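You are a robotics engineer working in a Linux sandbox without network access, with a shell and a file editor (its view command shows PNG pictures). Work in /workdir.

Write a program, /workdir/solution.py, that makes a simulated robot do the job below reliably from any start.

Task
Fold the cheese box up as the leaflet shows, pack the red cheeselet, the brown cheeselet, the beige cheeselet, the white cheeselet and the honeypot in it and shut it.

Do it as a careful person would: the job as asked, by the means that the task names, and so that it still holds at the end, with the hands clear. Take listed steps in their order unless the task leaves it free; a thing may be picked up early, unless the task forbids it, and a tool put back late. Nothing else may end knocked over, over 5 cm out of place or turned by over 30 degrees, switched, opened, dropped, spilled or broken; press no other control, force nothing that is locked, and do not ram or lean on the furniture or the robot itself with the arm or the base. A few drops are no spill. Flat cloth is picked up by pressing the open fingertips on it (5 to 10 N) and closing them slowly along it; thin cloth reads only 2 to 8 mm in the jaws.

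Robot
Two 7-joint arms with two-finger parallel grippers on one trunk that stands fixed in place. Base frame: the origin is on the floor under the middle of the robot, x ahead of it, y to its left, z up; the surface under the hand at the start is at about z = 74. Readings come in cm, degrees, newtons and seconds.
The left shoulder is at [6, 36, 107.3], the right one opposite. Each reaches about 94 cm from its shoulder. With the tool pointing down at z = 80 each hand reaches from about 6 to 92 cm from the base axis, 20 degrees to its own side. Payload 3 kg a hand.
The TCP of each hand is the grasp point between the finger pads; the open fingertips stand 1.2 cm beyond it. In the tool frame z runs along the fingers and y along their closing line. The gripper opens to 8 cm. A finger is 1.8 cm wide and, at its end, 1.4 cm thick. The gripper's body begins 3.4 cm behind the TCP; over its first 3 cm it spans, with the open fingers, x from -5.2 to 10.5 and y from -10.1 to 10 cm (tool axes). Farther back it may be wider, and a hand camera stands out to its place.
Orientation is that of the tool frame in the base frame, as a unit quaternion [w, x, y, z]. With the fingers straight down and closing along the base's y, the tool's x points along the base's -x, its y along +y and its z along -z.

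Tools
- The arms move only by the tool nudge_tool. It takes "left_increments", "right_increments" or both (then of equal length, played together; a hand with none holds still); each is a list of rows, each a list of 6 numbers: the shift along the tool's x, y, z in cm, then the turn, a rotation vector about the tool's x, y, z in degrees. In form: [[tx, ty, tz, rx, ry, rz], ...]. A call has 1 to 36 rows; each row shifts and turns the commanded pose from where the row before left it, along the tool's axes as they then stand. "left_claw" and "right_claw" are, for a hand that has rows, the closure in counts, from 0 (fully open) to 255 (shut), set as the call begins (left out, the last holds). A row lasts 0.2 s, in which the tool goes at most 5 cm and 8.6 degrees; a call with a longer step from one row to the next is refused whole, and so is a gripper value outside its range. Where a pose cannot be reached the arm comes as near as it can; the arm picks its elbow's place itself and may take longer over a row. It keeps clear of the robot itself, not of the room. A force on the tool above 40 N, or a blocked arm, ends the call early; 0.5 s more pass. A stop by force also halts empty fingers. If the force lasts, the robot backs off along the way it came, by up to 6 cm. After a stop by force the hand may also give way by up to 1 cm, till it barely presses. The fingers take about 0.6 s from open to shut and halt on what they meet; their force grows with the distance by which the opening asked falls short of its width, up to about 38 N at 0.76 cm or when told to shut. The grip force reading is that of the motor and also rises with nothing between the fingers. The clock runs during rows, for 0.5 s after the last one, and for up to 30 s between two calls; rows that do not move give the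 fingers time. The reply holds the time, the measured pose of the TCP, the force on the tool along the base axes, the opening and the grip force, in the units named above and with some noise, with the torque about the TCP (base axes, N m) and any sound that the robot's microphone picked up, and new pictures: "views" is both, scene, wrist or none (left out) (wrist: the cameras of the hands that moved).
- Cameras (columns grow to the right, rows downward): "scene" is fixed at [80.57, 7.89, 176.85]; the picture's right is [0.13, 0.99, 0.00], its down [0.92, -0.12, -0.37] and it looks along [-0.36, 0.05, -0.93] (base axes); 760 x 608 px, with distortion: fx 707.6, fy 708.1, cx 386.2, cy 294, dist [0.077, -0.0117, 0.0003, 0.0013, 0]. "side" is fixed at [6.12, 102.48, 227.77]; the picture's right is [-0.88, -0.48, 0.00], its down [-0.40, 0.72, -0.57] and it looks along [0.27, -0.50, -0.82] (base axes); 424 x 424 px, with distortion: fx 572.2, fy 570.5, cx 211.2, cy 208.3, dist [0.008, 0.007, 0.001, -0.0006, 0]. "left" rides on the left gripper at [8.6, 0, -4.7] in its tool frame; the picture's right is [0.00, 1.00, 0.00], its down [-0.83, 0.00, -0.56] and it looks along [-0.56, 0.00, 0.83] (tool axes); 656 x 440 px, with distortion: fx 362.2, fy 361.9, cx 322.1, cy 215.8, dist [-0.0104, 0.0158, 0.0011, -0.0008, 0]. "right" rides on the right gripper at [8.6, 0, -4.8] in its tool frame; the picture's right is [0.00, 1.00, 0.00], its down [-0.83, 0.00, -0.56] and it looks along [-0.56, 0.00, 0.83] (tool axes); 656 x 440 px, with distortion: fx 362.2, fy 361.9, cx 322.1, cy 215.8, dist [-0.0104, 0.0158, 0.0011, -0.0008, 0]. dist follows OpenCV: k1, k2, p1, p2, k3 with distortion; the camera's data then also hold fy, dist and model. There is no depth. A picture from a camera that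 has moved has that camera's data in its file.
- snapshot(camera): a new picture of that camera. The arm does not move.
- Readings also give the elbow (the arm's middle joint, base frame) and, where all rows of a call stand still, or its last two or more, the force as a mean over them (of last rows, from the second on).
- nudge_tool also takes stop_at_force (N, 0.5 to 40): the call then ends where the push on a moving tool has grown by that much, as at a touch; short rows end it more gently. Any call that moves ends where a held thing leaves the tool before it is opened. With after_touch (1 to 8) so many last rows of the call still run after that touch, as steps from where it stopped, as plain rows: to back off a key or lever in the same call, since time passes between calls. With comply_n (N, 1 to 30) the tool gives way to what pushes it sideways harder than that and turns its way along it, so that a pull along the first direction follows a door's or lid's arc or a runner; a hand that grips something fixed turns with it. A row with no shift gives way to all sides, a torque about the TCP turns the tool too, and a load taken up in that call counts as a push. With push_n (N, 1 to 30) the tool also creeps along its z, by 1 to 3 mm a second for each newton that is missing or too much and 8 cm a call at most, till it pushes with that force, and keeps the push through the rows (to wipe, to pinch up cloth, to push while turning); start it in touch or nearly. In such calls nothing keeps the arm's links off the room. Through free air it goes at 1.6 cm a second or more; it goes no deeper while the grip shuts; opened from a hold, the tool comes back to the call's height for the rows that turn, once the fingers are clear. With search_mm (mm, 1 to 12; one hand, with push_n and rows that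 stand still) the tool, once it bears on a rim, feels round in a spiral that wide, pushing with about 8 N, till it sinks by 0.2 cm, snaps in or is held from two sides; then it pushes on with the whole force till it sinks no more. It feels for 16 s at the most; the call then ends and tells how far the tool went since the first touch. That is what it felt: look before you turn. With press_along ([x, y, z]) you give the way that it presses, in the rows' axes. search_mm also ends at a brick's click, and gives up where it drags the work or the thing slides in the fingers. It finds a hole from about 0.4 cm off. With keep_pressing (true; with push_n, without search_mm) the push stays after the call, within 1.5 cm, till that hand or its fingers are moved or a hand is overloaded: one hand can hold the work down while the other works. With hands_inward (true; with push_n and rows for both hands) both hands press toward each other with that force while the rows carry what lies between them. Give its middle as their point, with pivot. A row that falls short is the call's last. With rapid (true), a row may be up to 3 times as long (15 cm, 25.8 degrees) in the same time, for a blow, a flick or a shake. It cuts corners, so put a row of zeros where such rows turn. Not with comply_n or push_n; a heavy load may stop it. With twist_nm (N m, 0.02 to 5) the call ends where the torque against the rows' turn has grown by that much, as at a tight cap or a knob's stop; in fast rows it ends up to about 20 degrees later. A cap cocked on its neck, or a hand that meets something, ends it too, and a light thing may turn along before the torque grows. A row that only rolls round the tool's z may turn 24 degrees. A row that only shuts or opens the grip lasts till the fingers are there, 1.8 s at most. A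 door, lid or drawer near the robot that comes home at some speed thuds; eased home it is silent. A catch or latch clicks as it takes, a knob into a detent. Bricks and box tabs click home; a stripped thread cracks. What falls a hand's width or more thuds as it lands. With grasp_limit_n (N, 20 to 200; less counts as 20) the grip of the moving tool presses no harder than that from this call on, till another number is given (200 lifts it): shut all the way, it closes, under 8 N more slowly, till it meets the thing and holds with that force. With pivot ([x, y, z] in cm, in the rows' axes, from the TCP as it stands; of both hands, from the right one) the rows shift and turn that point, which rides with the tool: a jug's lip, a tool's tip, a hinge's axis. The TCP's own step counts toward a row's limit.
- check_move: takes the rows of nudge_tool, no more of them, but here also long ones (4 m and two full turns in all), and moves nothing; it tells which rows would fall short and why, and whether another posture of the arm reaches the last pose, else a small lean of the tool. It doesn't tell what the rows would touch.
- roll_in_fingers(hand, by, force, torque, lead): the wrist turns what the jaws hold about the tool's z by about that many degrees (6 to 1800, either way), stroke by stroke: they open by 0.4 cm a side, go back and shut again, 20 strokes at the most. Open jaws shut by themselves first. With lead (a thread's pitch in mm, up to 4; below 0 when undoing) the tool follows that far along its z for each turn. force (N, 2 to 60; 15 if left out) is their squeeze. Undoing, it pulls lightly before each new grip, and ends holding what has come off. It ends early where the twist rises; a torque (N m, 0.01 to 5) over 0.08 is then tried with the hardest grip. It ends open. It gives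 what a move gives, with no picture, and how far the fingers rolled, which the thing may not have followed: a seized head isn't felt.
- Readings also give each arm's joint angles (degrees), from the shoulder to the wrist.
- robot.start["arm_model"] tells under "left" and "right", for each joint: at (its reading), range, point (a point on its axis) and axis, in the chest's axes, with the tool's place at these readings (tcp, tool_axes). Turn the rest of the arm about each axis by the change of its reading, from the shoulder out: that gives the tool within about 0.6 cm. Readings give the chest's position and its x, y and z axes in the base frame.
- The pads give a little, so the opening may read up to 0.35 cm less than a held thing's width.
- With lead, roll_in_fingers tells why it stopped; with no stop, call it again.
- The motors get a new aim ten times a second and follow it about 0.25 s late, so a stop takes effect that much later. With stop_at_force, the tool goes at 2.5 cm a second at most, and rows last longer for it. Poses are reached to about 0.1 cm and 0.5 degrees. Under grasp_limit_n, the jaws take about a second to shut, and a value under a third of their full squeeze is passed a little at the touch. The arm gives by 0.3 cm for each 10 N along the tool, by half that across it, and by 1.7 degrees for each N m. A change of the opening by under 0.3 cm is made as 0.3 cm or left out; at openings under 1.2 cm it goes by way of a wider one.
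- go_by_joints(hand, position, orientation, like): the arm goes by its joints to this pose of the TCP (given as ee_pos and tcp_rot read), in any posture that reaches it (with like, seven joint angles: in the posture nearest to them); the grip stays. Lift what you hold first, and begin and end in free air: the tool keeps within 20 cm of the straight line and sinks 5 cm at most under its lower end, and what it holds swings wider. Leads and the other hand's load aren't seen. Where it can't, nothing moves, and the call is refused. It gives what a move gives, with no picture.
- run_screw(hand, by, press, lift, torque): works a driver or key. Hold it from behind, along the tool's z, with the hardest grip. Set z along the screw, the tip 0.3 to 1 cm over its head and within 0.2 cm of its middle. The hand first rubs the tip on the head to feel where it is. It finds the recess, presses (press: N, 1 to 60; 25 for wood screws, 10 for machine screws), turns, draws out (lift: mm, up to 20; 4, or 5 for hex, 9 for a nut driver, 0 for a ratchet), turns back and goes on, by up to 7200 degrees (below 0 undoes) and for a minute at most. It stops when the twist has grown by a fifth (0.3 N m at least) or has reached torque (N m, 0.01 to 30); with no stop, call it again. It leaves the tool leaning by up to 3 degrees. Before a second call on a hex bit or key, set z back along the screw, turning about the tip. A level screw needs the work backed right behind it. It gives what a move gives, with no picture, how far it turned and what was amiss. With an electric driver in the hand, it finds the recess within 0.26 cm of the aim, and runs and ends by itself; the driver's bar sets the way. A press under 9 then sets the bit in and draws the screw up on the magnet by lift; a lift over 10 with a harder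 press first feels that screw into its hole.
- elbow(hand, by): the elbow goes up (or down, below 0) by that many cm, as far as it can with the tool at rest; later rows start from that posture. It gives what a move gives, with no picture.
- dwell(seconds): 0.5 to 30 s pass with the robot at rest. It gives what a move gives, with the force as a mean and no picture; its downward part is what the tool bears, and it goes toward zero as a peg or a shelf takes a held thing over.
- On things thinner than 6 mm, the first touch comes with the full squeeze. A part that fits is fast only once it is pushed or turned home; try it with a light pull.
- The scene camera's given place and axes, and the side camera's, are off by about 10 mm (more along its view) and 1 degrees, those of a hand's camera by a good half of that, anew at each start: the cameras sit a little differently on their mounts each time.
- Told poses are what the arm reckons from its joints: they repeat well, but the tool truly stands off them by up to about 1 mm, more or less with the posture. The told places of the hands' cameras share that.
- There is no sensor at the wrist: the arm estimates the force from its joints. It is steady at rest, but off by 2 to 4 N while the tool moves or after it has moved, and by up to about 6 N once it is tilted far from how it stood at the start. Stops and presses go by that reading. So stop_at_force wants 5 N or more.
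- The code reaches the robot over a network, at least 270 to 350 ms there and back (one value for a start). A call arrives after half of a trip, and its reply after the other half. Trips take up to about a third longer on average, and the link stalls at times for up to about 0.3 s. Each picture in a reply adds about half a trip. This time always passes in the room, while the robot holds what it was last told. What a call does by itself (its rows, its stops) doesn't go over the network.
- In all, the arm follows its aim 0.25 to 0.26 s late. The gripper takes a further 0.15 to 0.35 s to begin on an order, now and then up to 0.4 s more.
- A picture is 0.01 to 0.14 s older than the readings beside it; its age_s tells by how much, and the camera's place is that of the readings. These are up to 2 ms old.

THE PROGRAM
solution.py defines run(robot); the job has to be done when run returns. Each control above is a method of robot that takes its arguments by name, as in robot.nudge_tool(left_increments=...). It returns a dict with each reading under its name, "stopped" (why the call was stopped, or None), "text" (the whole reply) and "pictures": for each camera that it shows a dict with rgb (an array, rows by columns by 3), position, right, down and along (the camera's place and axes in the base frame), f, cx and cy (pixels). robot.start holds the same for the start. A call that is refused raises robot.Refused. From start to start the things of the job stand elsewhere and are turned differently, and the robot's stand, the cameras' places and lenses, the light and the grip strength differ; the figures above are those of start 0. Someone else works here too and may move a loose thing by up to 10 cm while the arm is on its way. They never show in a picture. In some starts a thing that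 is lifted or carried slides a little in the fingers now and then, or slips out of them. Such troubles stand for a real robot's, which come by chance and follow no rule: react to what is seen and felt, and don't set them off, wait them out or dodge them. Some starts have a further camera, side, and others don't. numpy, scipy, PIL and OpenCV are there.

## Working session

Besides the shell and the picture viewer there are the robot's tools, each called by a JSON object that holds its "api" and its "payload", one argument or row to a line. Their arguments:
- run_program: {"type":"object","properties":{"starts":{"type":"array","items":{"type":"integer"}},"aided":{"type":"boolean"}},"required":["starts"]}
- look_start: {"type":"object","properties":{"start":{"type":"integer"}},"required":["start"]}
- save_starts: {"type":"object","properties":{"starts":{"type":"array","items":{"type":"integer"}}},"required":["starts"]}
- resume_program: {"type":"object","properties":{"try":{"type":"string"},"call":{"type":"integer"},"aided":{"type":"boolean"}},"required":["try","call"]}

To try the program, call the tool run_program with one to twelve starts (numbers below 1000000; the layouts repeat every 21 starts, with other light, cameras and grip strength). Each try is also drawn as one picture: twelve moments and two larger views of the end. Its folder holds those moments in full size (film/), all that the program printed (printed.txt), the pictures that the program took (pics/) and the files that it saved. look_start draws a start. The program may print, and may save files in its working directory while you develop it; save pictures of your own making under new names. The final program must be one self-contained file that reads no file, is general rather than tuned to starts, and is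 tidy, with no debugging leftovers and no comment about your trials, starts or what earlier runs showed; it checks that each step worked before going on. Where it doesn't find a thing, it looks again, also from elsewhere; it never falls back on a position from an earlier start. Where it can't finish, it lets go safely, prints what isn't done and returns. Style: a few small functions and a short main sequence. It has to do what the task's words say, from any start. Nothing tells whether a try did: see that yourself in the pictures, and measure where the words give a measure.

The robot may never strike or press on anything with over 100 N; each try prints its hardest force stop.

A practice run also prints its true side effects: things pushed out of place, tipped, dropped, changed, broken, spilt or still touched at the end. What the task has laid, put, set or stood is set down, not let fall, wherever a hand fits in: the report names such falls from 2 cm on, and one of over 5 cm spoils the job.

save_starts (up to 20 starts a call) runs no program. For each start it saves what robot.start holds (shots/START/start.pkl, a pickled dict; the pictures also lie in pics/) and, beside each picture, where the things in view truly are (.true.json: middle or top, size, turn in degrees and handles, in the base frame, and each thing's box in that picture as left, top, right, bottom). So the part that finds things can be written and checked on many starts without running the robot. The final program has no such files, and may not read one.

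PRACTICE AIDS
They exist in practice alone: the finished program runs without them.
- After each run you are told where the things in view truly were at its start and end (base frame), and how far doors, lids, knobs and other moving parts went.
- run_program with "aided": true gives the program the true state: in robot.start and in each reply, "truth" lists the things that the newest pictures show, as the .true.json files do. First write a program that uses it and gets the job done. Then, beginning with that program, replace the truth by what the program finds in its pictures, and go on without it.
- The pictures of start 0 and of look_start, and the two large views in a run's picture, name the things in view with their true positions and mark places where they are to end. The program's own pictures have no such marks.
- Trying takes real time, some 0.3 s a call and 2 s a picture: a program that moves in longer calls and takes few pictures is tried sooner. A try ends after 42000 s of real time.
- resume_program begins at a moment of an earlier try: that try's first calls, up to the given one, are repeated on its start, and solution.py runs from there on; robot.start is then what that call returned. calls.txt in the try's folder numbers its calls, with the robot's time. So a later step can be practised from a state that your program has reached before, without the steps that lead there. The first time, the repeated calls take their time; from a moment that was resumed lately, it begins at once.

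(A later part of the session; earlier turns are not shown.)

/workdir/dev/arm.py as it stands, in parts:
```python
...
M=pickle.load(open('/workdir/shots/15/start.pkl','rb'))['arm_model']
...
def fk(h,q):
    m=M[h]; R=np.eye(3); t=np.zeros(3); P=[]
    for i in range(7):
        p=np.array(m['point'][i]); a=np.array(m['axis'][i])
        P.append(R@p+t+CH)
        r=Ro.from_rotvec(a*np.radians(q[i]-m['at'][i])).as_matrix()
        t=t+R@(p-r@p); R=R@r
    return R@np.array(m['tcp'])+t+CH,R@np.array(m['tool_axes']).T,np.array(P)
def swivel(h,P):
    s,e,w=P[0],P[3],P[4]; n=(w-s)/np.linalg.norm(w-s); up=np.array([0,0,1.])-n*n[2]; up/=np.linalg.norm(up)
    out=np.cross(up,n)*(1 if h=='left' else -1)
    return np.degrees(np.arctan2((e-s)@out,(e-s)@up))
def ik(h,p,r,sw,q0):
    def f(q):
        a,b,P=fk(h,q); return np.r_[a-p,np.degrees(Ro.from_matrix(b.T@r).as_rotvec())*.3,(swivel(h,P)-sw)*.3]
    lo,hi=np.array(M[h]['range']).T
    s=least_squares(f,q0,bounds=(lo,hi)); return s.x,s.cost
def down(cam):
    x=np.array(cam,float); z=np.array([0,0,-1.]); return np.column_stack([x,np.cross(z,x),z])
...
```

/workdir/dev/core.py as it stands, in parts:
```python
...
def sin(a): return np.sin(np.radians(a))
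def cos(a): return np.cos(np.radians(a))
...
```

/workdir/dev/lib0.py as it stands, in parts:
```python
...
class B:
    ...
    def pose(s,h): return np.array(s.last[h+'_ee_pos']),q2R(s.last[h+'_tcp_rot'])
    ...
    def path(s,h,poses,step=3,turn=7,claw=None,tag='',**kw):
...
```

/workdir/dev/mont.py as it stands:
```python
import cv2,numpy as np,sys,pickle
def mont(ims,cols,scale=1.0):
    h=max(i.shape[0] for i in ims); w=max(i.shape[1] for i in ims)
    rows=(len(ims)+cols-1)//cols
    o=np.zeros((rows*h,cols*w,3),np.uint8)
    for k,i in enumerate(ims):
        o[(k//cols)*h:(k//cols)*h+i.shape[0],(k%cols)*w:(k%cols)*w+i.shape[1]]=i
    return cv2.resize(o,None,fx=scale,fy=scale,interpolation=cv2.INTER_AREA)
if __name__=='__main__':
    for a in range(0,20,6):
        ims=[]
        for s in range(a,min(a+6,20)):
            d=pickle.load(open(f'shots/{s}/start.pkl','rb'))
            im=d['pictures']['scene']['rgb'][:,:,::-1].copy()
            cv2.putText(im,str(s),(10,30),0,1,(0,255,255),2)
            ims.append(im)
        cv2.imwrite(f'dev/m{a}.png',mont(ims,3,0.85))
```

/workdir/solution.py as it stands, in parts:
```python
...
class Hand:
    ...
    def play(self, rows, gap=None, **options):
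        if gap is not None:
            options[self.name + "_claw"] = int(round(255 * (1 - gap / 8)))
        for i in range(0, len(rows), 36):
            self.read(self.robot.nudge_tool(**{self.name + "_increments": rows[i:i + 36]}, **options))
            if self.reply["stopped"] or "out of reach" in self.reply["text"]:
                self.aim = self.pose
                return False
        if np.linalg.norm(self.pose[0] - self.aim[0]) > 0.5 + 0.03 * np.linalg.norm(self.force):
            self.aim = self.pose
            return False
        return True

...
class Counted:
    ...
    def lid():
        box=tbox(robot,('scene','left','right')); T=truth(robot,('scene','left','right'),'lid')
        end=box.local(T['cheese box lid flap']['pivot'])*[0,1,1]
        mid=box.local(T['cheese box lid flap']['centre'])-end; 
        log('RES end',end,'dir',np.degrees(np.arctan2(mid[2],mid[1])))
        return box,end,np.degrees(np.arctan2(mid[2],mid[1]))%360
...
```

View /workdir/dev/a.png

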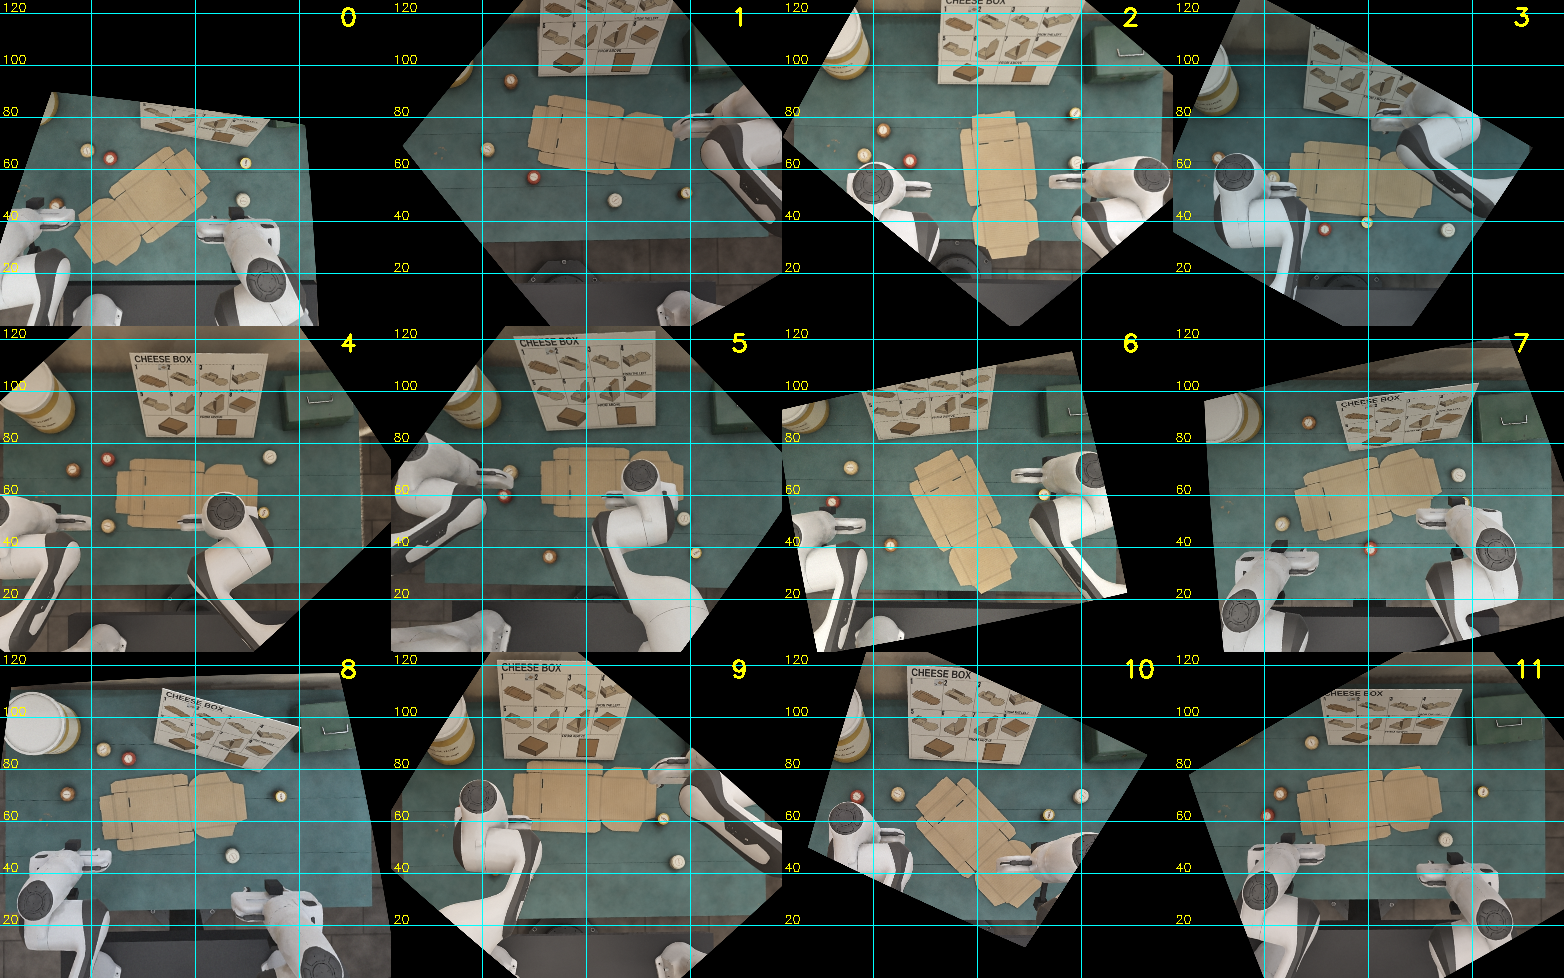

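View /workdir/dev/b.png

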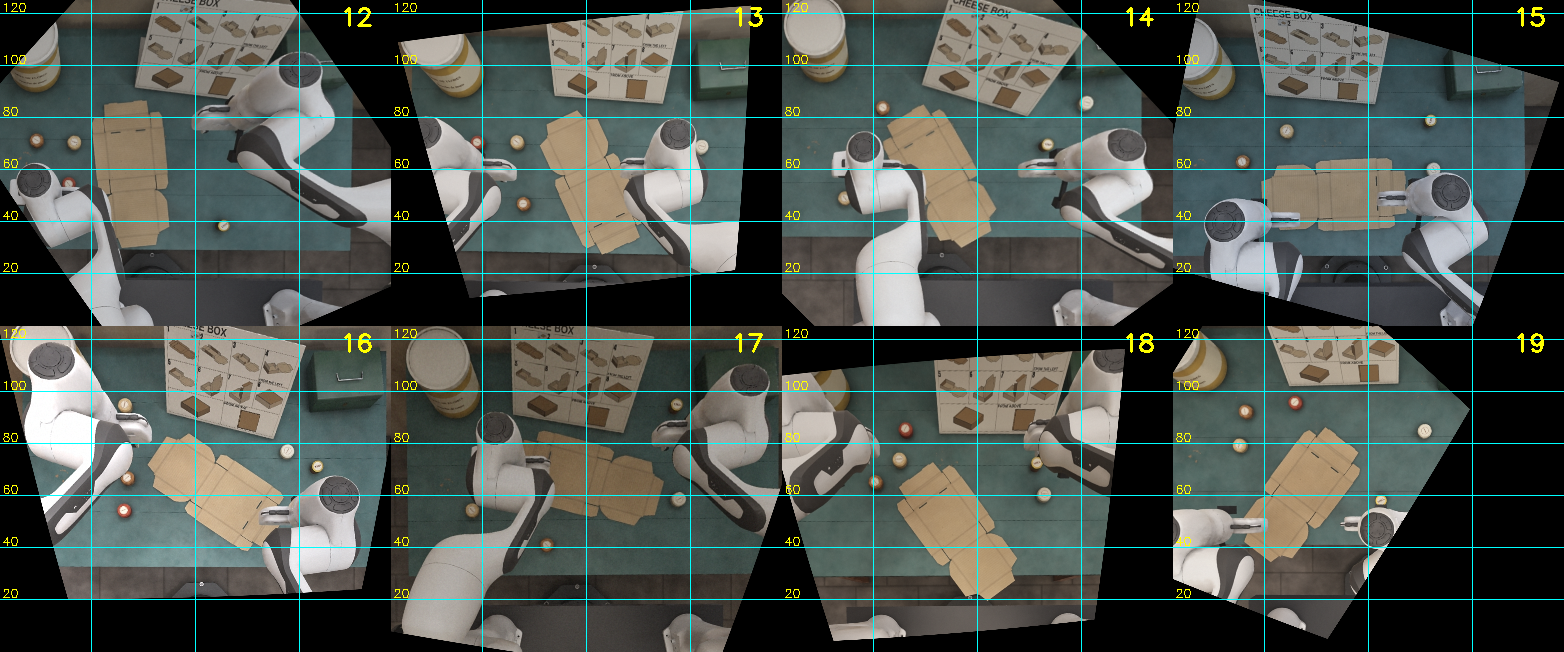

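```bash
cd /workdir && python3 - <<'E'
import json,glob,pickle,numpy as np
np.set_printoptions(precision=1,suppress=True,linewidth=200)
for n in list(range(20))+[22,37]:
    d=pickle.load(open(f'shots/{n}/start.pkl','rb'))
    m=d['arm_model']; ch=np.array(d['chest position'])
    T={}
    for f in glob.glob(f'shots/{n}/pics/*.true.json'):
        for t in json.load(open(f))['things']: T[t['name']]=t
    sh={h:np.array(m[h]['point'][0])+ch for h in ('left','right')}
    far=[(k[:3],min(np.hypot(*(np.array(t['centre'][:2])-s[:2])) for s in sh.values()).round(1)) for k,t in T.items() if ('cheeselet' in k or 'honey' in k) and 'centre' in t]
    print(n,sh['left'],sh['right'],T['cheese box']['foot_top_z'],np.array(d['left_ee_pos']),np.array(d['right_ee_pos']),[f'{a}{b}' for a,b in far if b>74])
print(list(d.keys()))
print(np.array(m['left']['point']),np.array(m['left']['axis']),m['left']['at'],m['left']['tcp'])
print([k for k in T])
E
```

```text
0 [  6.   36.  107.3] [  6.  -36.  107.3] [74.0, 74.3] [53.5 45.1 98.1] [ 52.5  -8.8 103.2] []
1 [  6.   36.  107.3] [  6.  -36.  107.3] [74.0, 74.3] [34.8 66.6 98.9] [ 60.2 -25.6 108. ] ['bro88.4']
2 [  6.   36.  107.3] [  6.  -36.  107.3] [74.0, 74.3] [ 50.   28.3 106.5] [ 53.2 -25.1  98.5] ['hon74.7']
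3 [  6.   36.  107.3] [  6.  -36.  107.3] [74.0, 74.3] [ 47.5  37.9 105.5] [68.1 -2.9 98.9] []
4 [  6.   36.  107.3] [  6.  -36.  107.3] [74.0, 74.3] [ 48.7  37.4 102.2] [ 47.9  -7.6 105.9] []
5 [  6.   36.  107.3] [  6.  -36.  107.3] [74.0, 74.3] [53.8 23.4 98.9] [ 48.  -23.7 101.4] []
6 [  6.   36.  107.3] [  6.  -36.  107.3] [74.0, 74.3] [51.4 44.8 98.1] [ 65.8 -15.8 101.2] []
7 [  6.   36.  107.3] [  6.  -36.  107.3] [74.0, 74.3] [ 50.5  24.  100.1] [ 63.  -22.1 102.7] ['bro85.1']
8 [  6.   36.  107.3] [  6.  -36.  107.3] [74.0, 74.3] [58.2 34.5 97.5] [ 50.2 -17.4 106.5] ['red80.6', 'bei83.2']
9 [  6.   36.  107.3] [  6.  -36.  107.3] [74.0, 74.3] [ 50.   30.8 100.2] [ 61.8 -19.7 104.5] []
10 [  6.   36.  107.3] [  6.  -36.  107.3] [74.0, 74.3] [48.9 36.5 97.3] [ 40.5  -6.7 108.2] []
11 [  6.   36.  107.3] [  6.  -36.  107.3] [74.0, 74.3] [56.9 22.4 98.7] [ 51.5 -23.3  99.9] ['bei84.5']
12 [  6.   36.  107.3] [  6.  -36.  107.3] [74.0, 74.3] [43.9 52.3 99.4] [ 62.4   4.8 105.5] []
13 [  6.   36.  107.3] [  6.  -36.  107.3] [74.0, 74.3] [ 48.1  27.8 102.8] [ 50.4 -20.5  99. ] []
14 [  6.   36.  107.3] [  6.  -36.  107.3] [74.0, 74.3] [52.3 43.6 97.7] [ 51.8  -9.  100.1] ['bro76.0', 'whi77.4']
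15 [  6.   36.  107.3] [  6.  -36.  107.3] [74.0, 74.3] [ 42.5  32.5 104.2] [ 47.9  -8.  101.3] ['hon74.4']
16 [  6.   36.  107.3] [  6.  -36.  107.3] [74.0, 74.3] [ 65.3  17.1 107.7] [ 46.  -29.7 103.1] ['bei88.4']
17 [  6.   36.  107.3] [  6.  -36.  107.3] [74.0, 74.3] [ 55.4  25.8 103.1] [ 63.4 -21.5 103.5] ['hon84.1']
18 [  6.   36.  107.3] [  6.  -36.  107.3] [74.0, 74.3] [ 56.9  35.9 101.1] [ 60.5 -22.2  98.3] ['red77.2']
19 [  6.   36.  107.3] [  6.  -36.  107.3] [74.0, 74.3] [ 47.9  36.7 103.5] [ 48.3  -4.2 101. ] ['red86.9', 'bro84.3', 'whi77.5']
22 [  6.   36.  107.3] [  6.  -36.  107.3] [74.0, 74.3] [ 59.4  32.6 103.9] [ 54.  -18.9 104.9] ['bro88.4']
37 [  6.   36.  107.3] [  6.  -36.  107.3] [74.0, 74.3] [66.2 19.5 98.8] [ 47.3 -25.9 104.4] ['bei88.4']
['stopped', 'text', 'time', 'left_ee_pos', 'left_tcp_rot', 'left_ft_force', 'left_moment', 'left_finger_gap', 'left_grasp_force', 'left_joint angles', 'left_elbow', 'right_ee_pos', 'right_tcp_rot', 'right_ft_force', 'right_moment', 'right_finger_gap', 'right_grasp_force', 'right_joint angles', 'right_elbow', 'chest position', 'chest axes', 'pictures', 'arm_model']
[[ 6.  36.   0. ]
 [ 6.  36.   0. ]
 [15.5 34.2 30.1]
 [23.1 32.  27.6]
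 [57.8 22.  12.2]
 [57.8 22.  12.2]
 [66.2 19.5  1.5]] [[ 0.   0.  -1. ]
 [ 0.2  1.   0. ]
 [-0.3  0.1 -1. ]
 [ 0.3  1.  -0. ]
 [-0.8  0.2  0.6]
 [ 0.3  1.  -0. ]
 [ 0.   0.   1. ]] [10.9, 17.82, 4.77, 107.37, -1.77, 54.89, 16.42] [66.23, 19.52, -8.47]
['cheese box', 'red cheeselet', 'cheese box inside', 'brown cheeselet', 'beige cheeselet', 'white cheeselet', 'honeypot', 'cheese box left lid wing', 'cheese box lid flap', 'cheese box lid', 'cheese box wall top', 'cheese box front wall', 'cheese box inner wall', 'cheese box left front ear', 'cheese box right front ear', 'cheese box left back ear']
```

```bash
cd /workdir/dev && python3 - <<'E'
from arm import *
np.set_printoptions(precision=1,suppress=True,linewidth=200)
print(M['left']['range'])
for lean in (0,10,20,25,30,35,40,45,50,55):
  for h in (1.2,8):
    t=np.radians(lean); z=np.array([np.sin(t),0,-np.cos(t)]); x=np.array([np.cos(t),0,np.sin(t)])
    r=np.column_stack([x,np.cross(z,x),z])
    p=np.array([106,36,74+h])-1.25*z
    def f(q):
        a,b,P=fk('left',q); return np.r_[(a-p)*[.01,1,1],np.degrees(Ro.from_matrix(b.T@r).as_rotvec())]
    lo,hi=np.array(M['left']['range']).T
    s=least_squares(f,[0,80,0,30,0,110,-175],bounds=(lo,hi))
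    a,b,P=fk('left',s.x)
    print(lean,h,'tip reach',(a+1.25*b[:,2]-[6,36,74]),s.x,'wrist z',P[4][2]-74,'elbow',P[3][2]-74)
E
```

```text
[[-164.0, 164.0], [-99.0, 99.0], [-164.0, 164.0], [6.0, 174.0], [-164.0, 164.0], [-33.0, 179.0], [-209.0, 119.0]]
0 1.2 tip reach [80.  -0.   1.2] [  -0.    83.5    0.1   26.8   -0.1   69.8 -180. ] wrist z 23.147649532992844 elbow 28.690815783971573
0 8 tip reach [80.6 -0.   8. ] [  -0.    78.     0.1   26.8   -0.1   75.2 -180. ] wrist z 29.947454152333037 elbow 31.777205306507142
10 1.2 tip reach [83.4 -0.   1.2] [  -0.    85.     0.1   26.8   -0.1   58.3 -180. ] wrist z 21.287618320330495 elbow 27.846658739967552
10 8 tip reach [84.2 -0.   8. ] [  -0.1   79.5    0.2   26.8   -0.2   63.7 -180. ] wrist z 28.08745015906284 elbow 30.93291031402454
20 1.2 tip reach [86.2 -0.   1.2] [  -0.    87.     0.1   26.8   -0.1   46.3 -180. ] wrist z 18.817264308924535 elbow 26.725607836344167
20 8 tip reach [87.3 -0.   8. ] [  -0.    81.5    0.1   26.8   -0.1   51.7 -180. ] wrist z 25.617115196597922 elbow 29.81227283417499
25 1.2 tip reach [87.4 -0.   1.2] [  -0.    88.2    0.1   26.8   -0.1   40.1 -180. ] wrist z 17.376004269729535 elbow 26.070538211824385
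25 8 tip reach [88.6 -0.   8. ] [  -0.    82.7    0.1   26.8   -0.1   45.6 -180. ] wrist z 24.175861635907296 elbow 29.15848154276999
30 1.2 tip reach [88.4 -0.   1.2] [  -0.    89.4    0.1   26.8   -0.1   33.8 -180. ] wrist z 15.81164081292657 elbow 25.360958350477176
30 8 tip reach [89.7 -0.   8. ] [  -0.    83.9    0.1   26.8   -0.1   39.3 -180. ] wrist z 22.611500180822844 elbow 28.447348208878054
35 1.2 tip reach [89.1 -0.   1.2] [  -0.    90.8    0.    26.8   -0.1   27.4 -180. ] wrist z 14.136080495415698 elbow 24.59977310245327
35 8 tip reach [90.7 -0.   8. ] [  -0.    85.3    0.1   26.8   -0.1   33.  -180. ] wrist z 20.935937446776933 elbow 27.68662134658807
40 1.2 tip reach [89.7 -0.   1.2] [  -0.    92.3    0.1   26.8   -0.1   21.  -180. ] wrist z 12.36207474630973 elbow 23.794379529053472
40 8 tip reach [91.4 -0.   8. ] [  -0.    86.7    0.    26.8   -0.    26.5 -180. ] wrist z 19.161926446138295 elbow 26.880876251457067
45 1.2 tip reach [90.  -0.   1.2] [  -0.    93.8    0.    26.8   -0.    14.4 -180. ] wrist z 10.503129362910627 elbow 22.950185177567008
45 8 tip reach [91.9 -0.   8. ] [  -0.    88.2    0.    26.8   -0.1   20.  -180. ] wrist z 17.30296990702297 elbow 26.03746611356921
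50 1.2 tip reach [90.  -0.   1.2] [  -0.    95.5    0.    26.8   -0.     7.8 -180. ] wrist z 8.573394493621777 elbow 22.074316807788975
50 8 tip reach [92.1 -0.   8. ] [  -0.    89.8    0.    26.8   -0.    13.4 -180. ] wrist z 15.373217742466665 elbow 25.16117148560589
55 1.2 tip reach [89.8 -0.   1.2] [  -0.    97.2    0.    26.8   -0.     1.1 -180. ] wrist z 6.587560231579317 elbow 21.17291372907478
55 8 tip reach [92.1 -0.   8. ] [  -0.    91.4    0.    26.8   -0.     6.8 -180. ] wrist z 13.3873597497454 elbow 24.259754747943745
```

```bash
cd /workdir && df -h . | tail -1 && du -sh runs && mkdir -p src
cat > src/1_core.py <<'E'
"""Folds the cheese box, packs it and shuts it.

Lengths are in cm and angles in degrees. The box frame has its origin on the table under the middle of
the box's base; U runs across the box, away from the robot, and V runs toward the lid.
"""
import cv2
import numpy as np
from scipy.optimize import least_squares
from scipy.spatial.transform import Rotation

TABLE = 74.0
TIP = 1.25          # from the TCP to the fingertips
FINGER = 1.38       # thickness of a fingertip
SHOULDER = np.array([6.0, 36.0])
ELBOW_OUT = [-55, 42, 72, 135, -52, 50, -45]
STILL = [[0.0] * 6]
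U, V, UP = np.eye(3)


class Failed(Exception):
    """A step did not go as planned."""


def sin(angle):
    return np.sin(np.radians(angle))


def cos(angle):
    return np.cos(np.radians(angle))


def turn(axis, angle):
    return Rotation.from_rotvec(np.radians(angle) * np.asarray(axis, float)).as_matrix()


def span(first, last, step):
    return np.linspace(first, last, int(np.ceil(abs(last - first) / step)) + 1)


class Frame:
    """Axes on the table: V is turned by yaw from the base's y, and U lies to its right (hand 1) or left (-1)."""

    def __init__(self, x=0.0, y=0.0, yaw=0.0, hand=1):
        self.x, self.y, self.yaw, self.hand = x, y, yaw, hand
        self.origin = np.array([x, y, TABLE])
        self.axes = turn(UP, yaw) * [hand, 1, 1]

    def point(self, local):
        return self.origin + np.asarray(local, float) @ self.axes.T

    def local(self, point):
        return (np.asarray(point, float) - self.origin) @ self.axes

    def tool(self, tip, camera, along=-UP):
        """Pose of the TCP with the fingertips at tip, pointing along, and the camera on that side of them."""
        z = self.axes @ along / np.linalg.norm(along)
        x = self.axes @ camera
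        x = x - z * (x @ z)
        x /= np.linalg.norm(x)
        return self.point(tip) - TIP * z, np.column_stack([x, np.cross(z, x), z])


ROOM = Frame()


class Hand:
    """One arm, moved through absolute poses (position, rotation matrix)."""

    def __init__(self, robot, name):
        self.robot, self.name = robot, name
        self.side = 1 if name == "left" else -1
        self.shoulder = SHOULDER * [1, self.side]
        self.home = ROOM.tool([52, 33 * self.side, 30], self.side * V)
        self.mount = np.zeros(6)
        self.other = None
        self.pressing = False
        self.read(robot.start)
        self.aim = self.pose

    def read(self, reply):
        w, x, y, z = reply[self.name + "_tcp_rot"]
        self.pose = np.array(reply[self.name + "_ee_pos"]), Rotation.from_quat([x, y, z, w]).as_matrix()
        self.force = np.array(reply[self.name + "_ft_force"])
        self.gap = reply[self.name + "_finger_gap"]
        self.reply = reply

    def tip(self):
        return self.pose[0] + TIP * self.pose[1][:, 2]

    def rows(self, poses, step):
        (here, axes), rows = self.aim, []
        for there, goal in poses:
            spin = Rotation.from_matrix(axes.T @ goal).as_rotvec()
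            count = int(max(np.linalg.norm(there - here) / step, np.degrees(np.linalg.norm(spin)) / 8.4)) + 1
            for i in range(count):
                now = axes @ Rotation.from_rotvec(spin * i / count).as_matrix()
                rows.append((np.r_[(there - here) @ now, np.degrees(spin)] / count).tolist())
            here, axes = there, goal
        self.aim = here, axes
        return rows

    def play(self, rows, gap=None, **options):
        """Runs the rows and tells whether the hand got to their end."""
        if gap is not None:
            options[self.name + "_claw"] = int(round(255 * (1 - gap / 8)))
        for i in range(0, len(rows), 36):
            self.read(self.robot.nudge_tool(**{self.name + "_increments": rows[i:i + 36]}, **options))
            if self.reply["stopped"] or "out of reach" in self.reply["text"]:
                break
        else:
            if np.linalg.norm(self.pose[0] - self.aim[0]) < 0.5 + 0.03 * np.linalg.norm(self.force):
                return True
        self.aim = self.pose
        return False

    def move(self, *poses, step=4.5, **options):
        if not self.play(self.rows(poses, min(step, 2.5) if self.other.pressing else step), **options):
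            raise Failed(f"the {self.name} hand fell short ({self.reply['stopped'] or 'out of reach'})")

    def shift(self, by, **options):
        self.move((self.aim[0] + by, self.aim[1]), **options)

    def feel(self, by, force=6, step=0.15):
        """Shifts until the hand touches something, and tells whether it did."""
        return not self.play(self.rows([(self.aim[0] + by, self.aim[1])], step), stop_at_force=force)

    def grip(self, gap, **options):
        self.play(STILL, gap=gap, **options)

    def ease(self, by=1.5 * UP, step=0.8):
        """Ends a press."""
        if self.pressing:
            self.aim, self.pressing = self.pose, False
            self.play(self.rows([(self.aim[0] + by, self.aim[1])], step))
            self.aim = self.pose

    def rise(self, height):
        self.ease()
        lack = TABLE + height + TIP - self.aim[0][2]
        if lack > 0.1:
            self.shift(lack * UP)

    def reach(self, pose, height=7, **options):
        """Goes to a pose from above, travelling with the fingertips at least that high."""
        self.rise(height)
        (here, axes), (there, goal) = self.aim, pose
        top = np.array([there[0], there[1], max(TABLE + height + TIP, there[2])])
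        way = [(top, goal), pose]
        if axes[:, 0] @ goal[:, 0] < -0.7:
            way.insert(0, (here, self.home[1]))
        self.move(*way, **options)

    def go_home(self):
        """Returns to the viewpoint beside the box, with the elbow swung out of the other arm's way."""
        self.rise(24)
        self.reach(self.home, 24, gap=8)
        x, y, z, w = Rotation.from_matrix(self.home[1]).as_quat()
        self.read(self.robot.go_by_joints(hand=self.name, position=self.home[0].tolist(),
                                          orientation=[w, x, y, z], like=ELBOW_OUT))
        self.aim = self.pose
E
cat > dev/aid.py <<'E'


# ---- development wrapper (not part of the final program) ----
import pickle, re, time as _time
np.set_printoptions(precision=2, suppress=True, linewidth=200)
LOG = open('log.txt', 'w', buffering=1)
def log(*a): print(*a, file=LOG)
FR = [ROOM]
LAST = [None]
SHOTS = []
def odd(r): return [l for l in r['text'].split('\n') if not l.startswith(('time','left_','right_','chest','stops so far','left joints','right joints','stopped','STOP','taken','truth','picture')) and l.strip() and 'pics/' not in l and not (r['stopped'] and r['stopped'][:30] in l)] or ''
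_play = Hand.play
def play(self, rows, gap=None, **o):
    aim = self.aim
    ok = _play(self, rows, gap, **o)
    fr = FR[0]; ax = fr.axes
    log('#%d t%.0f' % (self.robot.n, self.reply['time']), self.name[0].upper(), len(rows), 'tip', fr.local(self.tip()), 'err', (self.pose[0]-aim[0])@ax, 'r%.1f' % np.degrees(Rotation.from_matrix(self.pose[1].T@aim[1]).magnitude()), 'F', (self.force@ax).round(1), 'g%.2f/%.0f' % (self.gap, self.reply[self.name+'_grasp_force']), 'q', np.array(self.reply[self.name+'_joint angles']).round().astype(int), 'oF', (np.array(self.reply[self.other.name+'_ft_force'])@ax).round(1), ('STOP '+self.reply['stopped'][:110] if self.reply['stopped'] else ''), odd(self.reply))
    return ok
Hand.play = play
_BOXES = [(-3,3,-10.1,10.1,-10.5,-3.4),(-5.2,10.5,-2.6,2.6,-9,-3.4),(-5.5,5.5,-5.5,5.5,-25,-10.5)]
_P = np.array([[x,y,z] for c in _BOXES for x in np.linspace(c[0],c[1],5) for y in np.linspace(c[2],c[3],7) for z in np.linspace(c[4],c[5],4)])
def _clearance(a, b):
    best = 99
    for (p1,r1),(p2,r2) in ((a,b),(b,a)):
        Q = (_P@r1.T+p1-p2)@r2
        for c in _BOXES:
            lo, hi = np.array(c[0::2]), np.array(c[1::2])
            best = min(best, np.linalg.norm(np.maximum(0, np.maximum(lo-Q, Q-hi)), axis=1).min())
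    return best
_rows = Hand.rows
def rows(self, poses, step):
    other = self.other.pose; prev = self.aim; m = 99
    for q in poses:
        if min(np.linalg.norm(q[0]-other[0]), np.linalg.norm(prev[0]-other[0])) < 35:
            n = int(np.linalg.norm(q[0]-prev[0])/2.5)+1
            m = min([m]+[_clearance((prev[0]+(q[0]-prev[0])*(i+1)/n, q[1]), other) for i in range(n)])
        prev = q
    if m < 1.5: log('RES CLEARANCE %.1f' % m, self.name, FR[0].local(poses[-1][0]))
    return _rows(self, poses, step)
Hand.rows = rows
TRUTH = {}
class Counted:
    def __init__(self, r, n=0): self.r, self.n, self.start, self.Refused, self.tag = r, n, r.start, r.Refused, ''
    def __getattr__(self, k):
        f = getattr(self.r, k)
        def g(*a, **o):
            self.n += 1
            r = f(*a, **o)
            if k == 'snapshot':
                for t in r.get('truth', []): TRUTH[t['name']] = t
                SHOTS.append(dict(n=self.n, tag=self.tag, camera=o['camera'], truth=r.get('truth'), reply={k: v for k, v in r.items() if k not in ('pictures', 'truth')}))
                pickle.dump(SHOTS, open('shots.pkl', 'wb'))
            if k != 'nudge_tool' and k != 'check_move' and (odd(r) or r['stopped']): log('#%d' % self.n, k, r['stopped'], str(odd(r))[:200])
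            return r
        return g
E
cat > dev/x_survey.py <<'E'
def run(robot):
    robot = Counted(robot)
    L, R = Hand(robot, 'left'), Hand(robot, 'right'); L.other, R.other = R, L
    order = sorted((L, R), key=lambda h: h.side * h.pose[0][1])
    for h in order: h.reach(ROOM.tool([40, 30 * h.side, 46], -U), 40)
    robot.tag = 'A'
    for h in order: robot.snapshot(camera=h.name)
    for h in order: h.go_home(); log(h.reply[h.name + '_joint angles'], h.reply[h.name + '_elbow'])
    robot.tag = 'B'
    for h in order: robot.snapshot(camera=h.name)
E
cat src/1_core.py dev/aid.py dev/x_survey.py > solution.py && python3 -m py_compile solution.py
```

```text
/dev/vda        252G  2.4G   79G   3% /
741M	runs
```

{"api": "run_program", "payload": {
  "starts": [1,8],
  "aided": true
}}

```text
start 1: the program ran to its end; ended at 26 s after 12 calls; force stops 0; side effects: none; picture: runs/066_start1/film.png
truly, at the start (base frame, cm): cheese box middle [73.4, 0.7, 74.1], turned 169.0 degrees; red cheeselet middle [57.3, 19.3, 75.2], turned -98.0 degrees; cheese box inside top [73.4, 0.5, 74.3], turned 169.0 degrees; brown cheeselet middle [94.0, 27.3, 75.2], turned 25.0 degrees; beige cheeselet middle [68.1, 36.6, 75.2], turned -119.0 degrees; white cheeselet middle [47.9, -11.2, 75.2], turned -56.0 degrees; honeypot middle [49.9, -37.5, 75.5], turned 26.0 degrees; cheese box right lid wing middle [59.0, -20.0, 74.1], turned to 0.0 degrees (shut 90.0, open 0.0); cheese box lid flap middle [67.0, -32.1, 74.1], turned to 0.0 degrees (shut 90.0, open 0.0); cheese box lid middle [69.0, -21.6, 74.1], turned to 0.0 degrees (shut 90.0, open 0.0); cheese box right back ear middle [60.3, -8.5, 74.1], turned to 0.0 degrees (shut 90.0, open 0.0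); cheese box back wall middle [71.2, -10.7, 74.1], turned to -0.0 degrees (shut 90.0, open 0.0); cheese box left lid wing middle [78.9, -23.9, 74.1], turned to 0.0 degrees (shut 90.0, open 0.0); cheese box left back ear middle [82.1, -12.8, 74.1], turned to 0.0 degrees (shut 90.0, open 0.0); cheese box right side middle [62.5, 2.8, 74.1], turned to 0.0 degrees (shut 90.0, open 0.0)
truly, at the end (base frame, cm): cheese box middle [73.4, 0.7, 74.1], turned 169.0 degrees; red cheeselet middle [57.3, 19.3, 75.2], turned -98.0 degrees; cheese box inside top [73.4, 0.5, 74.3], turned 169.0 degrees; brown cheeselet middle [94.0, 27.3, 75.2], turned 25.0 degrees; beige cheeselet middle [68.1, 36.6, 75.2], turned -119.0 degrees; white cheeselet middle [47.9, -11.2, 75.2], turned -56.0 degrees; honeypot middle [49.9, -37.5, 75.5], turned 26.0 degrees; cheese box right lid wing middle [59.0, -20.0, 74.1], turned to 0.0 degrees (shut 90.0, open 0.0); cheese box lid flap middle [67.0, -32.1, 74.1], turned to 0.0 degrees (shut 90.0, open 0.0); cheese box lid middle [69.0, -21.6, 74.1], turned to 0.0 degrees (shut 90.0, open 0.0); cheese box right front ear middle [64.8, 14.4, 74.1], turned to -0.0 degrees (shut 90.0, open 0.0); cheese box right back ear middle [60.3, -8.5, 74.1], turned to 0.0 degrees (shut 90.0, open 0.0); cheese box left lid wing middle [78.9, -23.9, 74.1], turned to 0.0 degrees (shut 90.0, open 0.0); cheese box inner wall middle [76.8, 17.5, 74.1], turned to 0.0 degrees (shut 90.0, open 0.0); cheese box back wall middle [71.2, -10.7, 74.1], turned to -0.0 degrees (shut 90.0, open 0.0); cheese box wall top middle [76.2, 14.8, 74.1], turned to -0.0 degrees (shut 90.0, open 0.0)
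truly, parts that move: cheese box right lid wing turns from 90 (shut) to 0 (open) degrees: 0 at the start, 0 to 0 on the way, 0 at the end; cheese box lid flap turns from 90 (shut) to 0 (open) degrees: 0 at the start, 0 to 0 on the way, 0 at the end; cheese box lid turns from 90 (shut) to 0 (open) degrees: 0 at the start, 0 to 0 on the way, 0 at the end; cheese box right back ear turns from 90 (shut) to 0 (open) degrees: 0 at the start, 0 to 0 on the way, 0 at the end; cheese box back wall turns from 90 (shut) to 0 (open) degrees: -0 at the start, -0 to -0 on the way, -0 at the end; cheese box left lid wing turns from 90 (shut) to 0 (open) degrees: 0 at the start, 0 to 0 on the way, 0 at the end; cheese box left back ear turns from 90 (shut) to 0 (open) degrees: 0 at the start, 0 to 0 on the way, 0 at the end; cheese box right side turns from 90 (shut) to 0 (open) degrees: 0 at the start, 0 to 0 on the way, 0 at the end

start 8: the program ran to its end; ended at 26 s after 12 calls; force stops 0; side effects: none; picture: runs/066_start8/film.png
truly, at the start (base frame, cm): cheese box middle [65.2, 14.3, 74.1], turned -174.0 degrees; red cheeselet middle [85.6, 23.3, 75.2], turned 20.0 degrees; cheese box inside top [65.2, 14.2, 74.3], turned -174.0 degrees; brown cheeselet middle [72.4, 46.2, 75.2], turned 88.0 degrees; beige cheeselet middle [89.1, 32.8, 75.2], turned 125.0 degrees; white cheeselet middle [48.6, -15.6, 75.2], turned -147.0 degrees; honeypot middle [71.1, -33.7, 75.5], turned 9.0 degrees; cheese box inner wall middle [63.3, 31.4, 74.1], turned to 0.0 degrees (shut 90.0, open 0.0); cheese box wall top middle [63.6, 28.7, 74.1], turned to -0.0 degrees (shut 90.0, open 0.0); cheese box front wall middle [63.9, 25.9, 74.1], turned to -0.0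 degrees (shut 90.0, open 0.0); cheese box right front ear middle [52.9, 24.8, 74.1], turned to -0.0 degrees (shut 90.0, open 0.0); cheese box left front ear middle [75.0, 27.2, 74.1], turned to -0.0 degrees (shut 90.0, open 0.0); cheese box right side middle [54.1, 13.1, 74.1], turned to 0.0 degrees (shut 90.0, open 0.0); cheese box right lid wing middle [57.6, -9.7, 74.1], turned to 0.0 degrees (shut 90.0, open 0.0); cheese box left side middle [76.2, 15.5, 74.1], turned to 0.0 degrees (shut 90.0, open 0.0); cheese box lid flap middle [68.7, -18.9, 74.1], turned to 0.0 degrees (shut 90.0, open 0.0)
truly, at the end (base frame, cm): cheese box middle [65.2, 14.3, 74.1], turned -174.0 degrees; red cheeselet middle [85.6, 23.3, 75.2], turned 20.0 degrees; cheese box inside top [65.2, 14.2, 74.3], turned -174.0 degrees; brown cheeselet middle [72.4, 46.2, 75.2], turned 88.0 degrees; beige cheeselet middle [89.1, 32.8, 75.2], turned 125.0 degrees; white cheeselet middle [48.6, -15.6, 75.2], turned -147.0 degrees; honeypot middle [71.1, -33.7, 75.5], turned 9.0 degrees; cheese box right front ear middle [52.9, 24.8, 74.1], turned to -0.0 degrees (shut 90.0, open 0.0); cheese box inner wall middle [63.3, 31.4, 74.1], turned to 0.0 degrees (shut 90.0, open 0.0); cheese box wall top middle [63.6, 28.7, 74.1], turned to -0.0 degrees (shut 90.0, open 0.0); cheese box front wall middle [63.9, 25.9, 74.1], turned to -0.0 degrees (shut 90.0, open 0.0); cheese box right side middle [54.1, 13.1, 74.1], turned to 0.0 degrees (shut 90.0, open 0.0); cheese box lid flap middle [68.7, -18.9, 74.1], turned to 0.0 degrees (shut 90.0, open 0.0); cheese box left front ear middle [75.0, 27.2, 74.1], turned to -0.0 degrees (shut 90.0, open 0.0); cheese box right lid wing middle [57.6, -9.7, 74.1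], turned to 0.0 degrees (shut 90.0, open 0.0); cheese box lid middle [67.6, -8.3, 74.1], turned to 0.0 degrees (shut 90.0, open 0.0)
truly, parts that move: cheese box inner wall turns from 90 (shut) to 0 (open) degrees: 0 at the start, 0 to 0 on the way, 0 at the end; cheese box wall top turns from 90 (shut) to 0 (open) degrees: -0 at the start, -0 to -0 on the way, -0 at the end; cheese box front wall turns from 90 (shut) to 0 (open) degrees: -0 at the start, -0 to -0 on the way, -0 at the end; cheese box right front ear turns from 90 (shut) to 0 (open) degrees: -0 at the start, -0 to -0 on the way, -0 at the end; cheese box left front ear turns from 90 (shut) to 0 (open) degrees: -0 at the start, -0 to -0 on the way, -0 at the end; cheese box right side turns from 90 (shut) to 0 (open) degrees: 0 at the start, 0 to 0 on the way, 0 at the end; cheese box right lid wing turns from 90 (shut) to 0 (open) degrees: 0 at the start, 0 to 0 on the way, 0 at the end; cheese box left side turns from 90 (shut) to 0 (open) degrees: 0 at the start, 0 to 0 on the way, 0 at the end
```

```bash
cd /workdir && cat runs/066_start1/log.txt; ls runs/066_start1 runs/066_start1/pics; cat > dev/mm <<'E'
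#!/usr/bin/env python3
# dev/mm cols scale file-globs...
import sys,glob,cv2
sys.path.insert(0,'/workdir/dev')
from mont import mont
fs=[f for g in sys.argv[3:] for f in sorted(glob.glob(g))]
ims=[cv2.imread(f) for f in fs]
for i,n in zip(ims,fs): cv2.putText(i,n.replace('runs/','').replace('pics/',''),(5,20),0,0.6,(0,255,255),2)
cv2.imwrite('/workdir/dev/v.png',mont(ims,int(sys.argv[1]),float(sys.argv[2])))
E
chmod +x dev/mm; dev/mm 4 0.75 'runs/066_start1/pics/0[01][1-9]*.png' 'runs/066_start8/pics/0[01][1-9]*.png'; python3 -c "
import pickle;S=pickle.load(open('runs/066_start1/shots.pkl','rb'));print([(s['n'],s['tag'],s['camera']) for s in S]);print(S[0]['reply'])"; cat runs/066_start1/pics/*_left.json | tail -1 | cut -c1-600
```

```text
#1 t1 R 2 tip [ 60.25 -25.59  40.07] err [0.06 0.03 0.07] r0.0 F [ 1.2 -1.2  1.6] g8.00/0 q [  6  -2   5 108   0  73  11] oF [-0.9  0.5  0.7]  
#2 t3 R 6 tip [ 40.02 -29.99  45.98] err [ 0.02  0.01 -0.02] r0.1 F [1.7 0.4 0. ] g8.00/0 q [  6 -39   3 134   2  85   8] oF [ 0.5 -0.5  0.9]  
#3 t5 L 4 tip [34.72 66.58 40.02] err [-0.05 -0.02  0.02] r0.0 F [-2.1  0.7  1.8] g8.00/0 q [-46 -25   0 132   0  73 -47] oF [1.6 1.  0.3]  
#4 t8 L 10 tip [39.94 29.93 46.03] err [-0.06 -0.07  0.03] r0.2 F [-0.7 -2.2  2.6] g8.00/0 q [-32 -46  28 133  20  90 -11] oF [1.2 0.4 1. ]  
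#7 t12 R 12 tip [ 52.08 -33.01  30.06] err [ 0.09 -0.01  0.06] r0.3 F [-0.2 -1.4  1.9] g8.00/0 q [ 21 -14 -17 136  -5  58 -83] oF [-1.1 -1.1  1.2]  
[-98.9, 42.7, 111.9, 133.6, -41.9, 71.3, -54.1] [10.6, -56.1, 132.6]
#9 t21 L 12 tip [52.01 33.   30.09] err [0.01 0.   0.09] r0.1 F [0.4 0.3 1.7] g8.00/0 q [-19 -15  22 136   7  58 -91] oF [0.7 1.2 1.5]  
[-85.8, 69.8, 110.9, 130.9, -61.2, 91.4, -40.6] [15.81, 64.01, 120.99]
runs/066_start1:
calls.txt
film
film.png
log.txt
pics
printed.txt
shots.pkl
solution.py

runs/066_start1/pics:
000_left.json
000_left.png
000_right.json
000_right.png
000_scene.json
000_scene.png
000_side.json
000_side.png
006_right.json
006_right.png
007_left.json
007_left.png
015_right.json
015_right.png
016_left.json
016_left.png
[(5, 'A', 'right'), (6, 'A', 'left'), (11, 'B', 'right'), (12, 'B', 'left')]
{'stopped': None, 'text': 'taken', 'taken': ''}
{"position": [26.15, 66.69, 103.71], "right": [-0.0004, 1.0, 0.0009], "down": [0.8263, -0.0001, 0.5633], "along": [0.5633, 0.001, -0.8263], "f": 362.2, "cx": 322.1, "cy": 215.8, "fy": 361.9, "dist": [-0.0104, 0.0158, 0.0011, -0.0008, 0], "model": "radial", "age_s": 0.037}{"position": [31.35, 30.06, 126.1], "right": [-0.0005, 1.0, -0.0001], "down": [0.8263, 0.0004, 0.5632], "along": [0.5632, 0.0002, -0.8263], "f": 362.2, "cx": 322.1, "cy": 215.8, "fy": 361.9, "dist": [-0.0104, 0.0158, 0.0011, -0.0008, 0], "model": "radial", "age_s": 0.036}{"position": [51.96, 41.62, 110.08], "right": [1.0, 0.00
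```

View /workdir/dev/v.png

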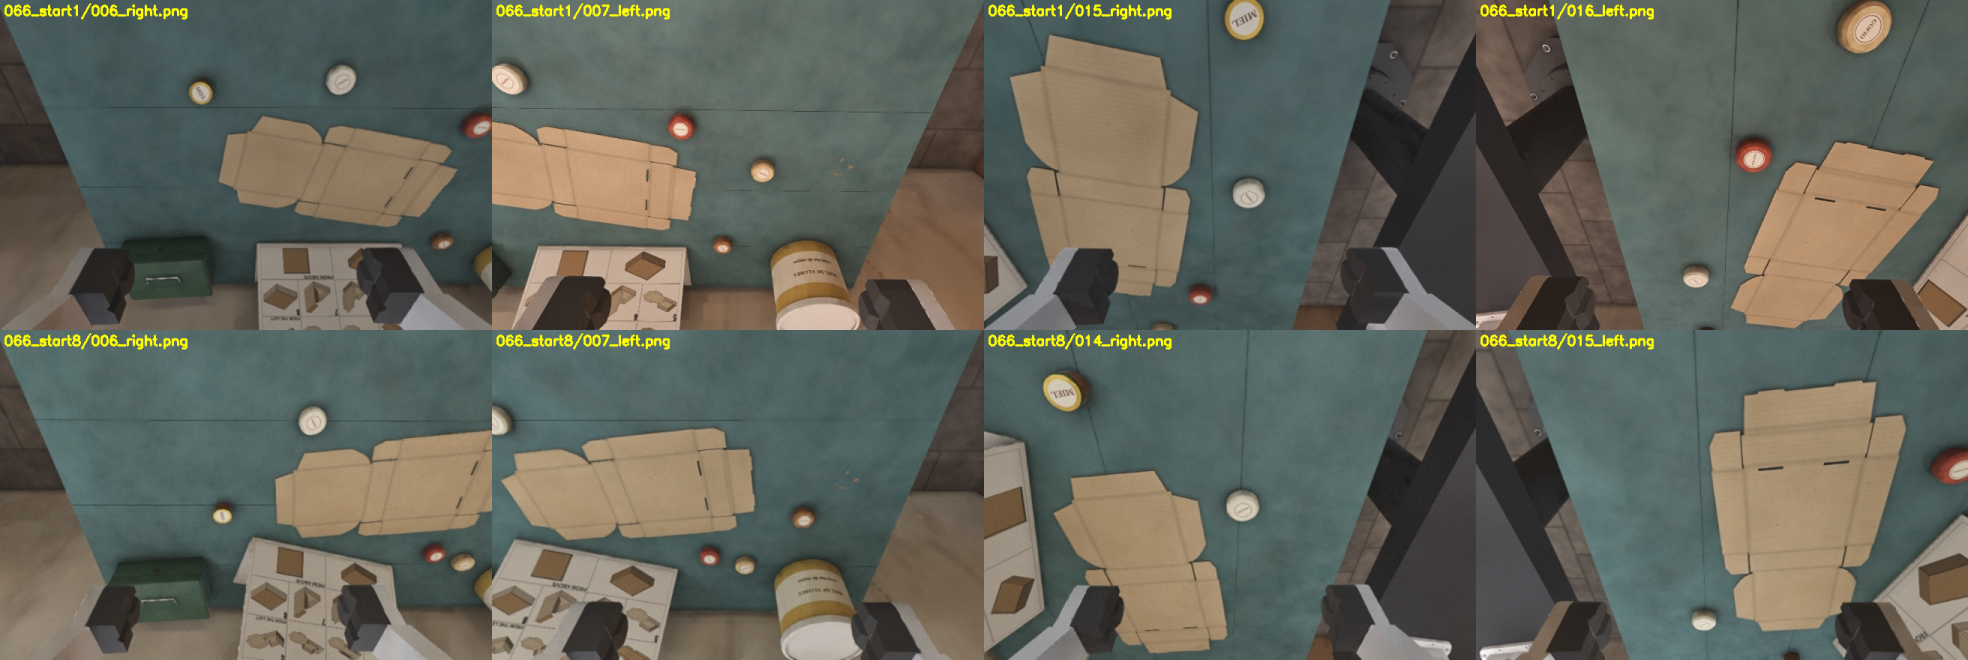

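```bash
cd /workdir/dev && python3 - <<'E'
from arm import *
np.set_printoptions(precision=0,suppress=True,linewidth=200)
for h,q in (('left',[-55,42,72,135,-52,50,45]),('left',[-85.8, 69.8, 110.9, 130.9, -61.2, 91.4, -40.6]),('right',[-98.9, 42.7, 111.9, 133.6, -41.9, 71.3, -54.1])):
    p,r,P=fk(h,q); print(p,swivel(h,P),P[3])
for x in (46,52,58):
  for sw in (30,40,50):
    q,e=ik('left',np.array([x,33,105.25]),down([0,1,0]),sw,np.array([-55,42,72,135,-52,50,-45.])); print(x,sw,q,'%.3f'%e,fk('left',q)[2][3])
E
cd ..; grep -h -m3 -o "tip.*E \[[^]]*\]" runs/061_start15/log.txt | cut -c1-200; grep -o "^t[0-9.]* [LR].*E \[[^]]*\]" runs/061_start15/log.txt | sed -E 's/err.*E/E/' | awk 'NR%6==0' | head -40
```

```text
[50. 19. 85.] 39.544045481470675 [ 26.  50. 129.]
[ 52.  33. 105.] 74.97821983607119 [ 16.  64. 121.]
[ 52. -33. 105.] 44.28072219005939 [ 11. -56. 133.]
46 30 [-125.   36.  133.  145.  -29.   64.  -62.] 0.000 [  3.  51. 136.]
46 40 [-115.   43.  125.  144.  -37.   69.  -56.] 0.000 [  4.  55. 134.]
46 50 [-108.   51.  121.  143.  -44.   75.  -50.] 0.000 [  6.  59. 130.]
52 30 [-109.   31.  118.  135.  -30.   64.  -63.] 0.000 [  9.  50. 136.]
52 40 [-101.   39.  113.  134.  -38.   69.  -57.] 0.000 [ 10.  55. 134.]
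52 50 [-96.  48. 111. 133. -46.  74. -51.] 0.000 [ 11.  58. 131.]
58 30 [-90.  28. 100. 124. -31.  65. -64.] 0.000 [ 14.  49. 136.]
58 40 [-86.  37. 100. 123. -39.  70. -58.] 0.000 [ 15.  53. 133.]
58 50 [-83.  46. 101. 122. -47.  75. -53.] 0.000 [ 17.  57. 130.]
tip [ 2.6  44.62 13.05] err [-0.06  0.09  0.07] r0.3 F [ 0.91  0.02 -1.3 ] g8.00 E [ 12  56 132]
tip [ 0.04 -8.84 13.08] err [ 0.12 -0.03  0.08] r0.0 F [-0.42 -0.16  0.6 ] g0.00 E [ 31 -39 128]
tip [ -2.43 -35.4   13.09] err [-0.04 -0.08  0.09] r0.3 F [0.74 1.54 1.8 ] g0.00 E [ 21 -51 132]
t497.7 L 17 tip [-0.08 26.94  1.11] E [ 24  59 123]
t519.6 R 23 tip [-6.09  5.15  3.38] E [ 36 -32 118]
t551.0 R 2 tip [ 5.79 12.23  7.01] E [ 35 -23 113]
t564.0 R 11 tip [  1.68 -35.6   12.97] E [ 23 -56 127]
t587.0 L 29 tip [10.72 23.71  0.88] E [ 30  57 114]
t621.5 R 12 tip [-2.3  -8.74  8.18] E [ 33 -38 126]
t632.8 R 5 tip [ 4.33 -8.69  6.55] E [ 36 -35 121]
t649.4 L 4 tip [-10.94  23.8    0.36] E [ 25  42 133]
t682.4 L 2 tip [-10.96  23.88   7.  ] E [ 16  37 138]
t695.3 R 2 tip [ 4.39 -8.88 13.02] E [ 36 -40 119]
t715.7 R 4 tip [ 0.23 13.23  0.25] E [ 35 -22 113]
t736.0 L 23 tip [ 6.85 28.39  1.35] E [ 25  59 120]
t766.8 L 23 tip [-6.87 28.35  1.31] E [ 24  38 135]
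t783.6 L 4 tip [-10.58  45.65  12.99] E [  9  36 140]
t802.0 L 4 tip [ 0.07 -8.83  2.96] E [ 35  33 121]
t845.6 L 1 tip [ 0.15 -8.95  3.02] E [ 29  23 127]
t864.4 L 1 tip [ 0.01 28.42 12.83] E [ 22  40 136]
t881.0 L 2 tip [-0.05 27.9  23.65] E [  8  36 140]
```

```bash
cd /workdir && sed -i 's/^ELBOW_OUT = .*/ELBOW_OUT = [-98, 44, 112, 133, -42, 72, -54]/' src/1_core.py && cat src/1_core.py dev/aid.py dev/x_survey.py > solution.py && python3 -m py_compile solution.py
```

```text
(no output)
```

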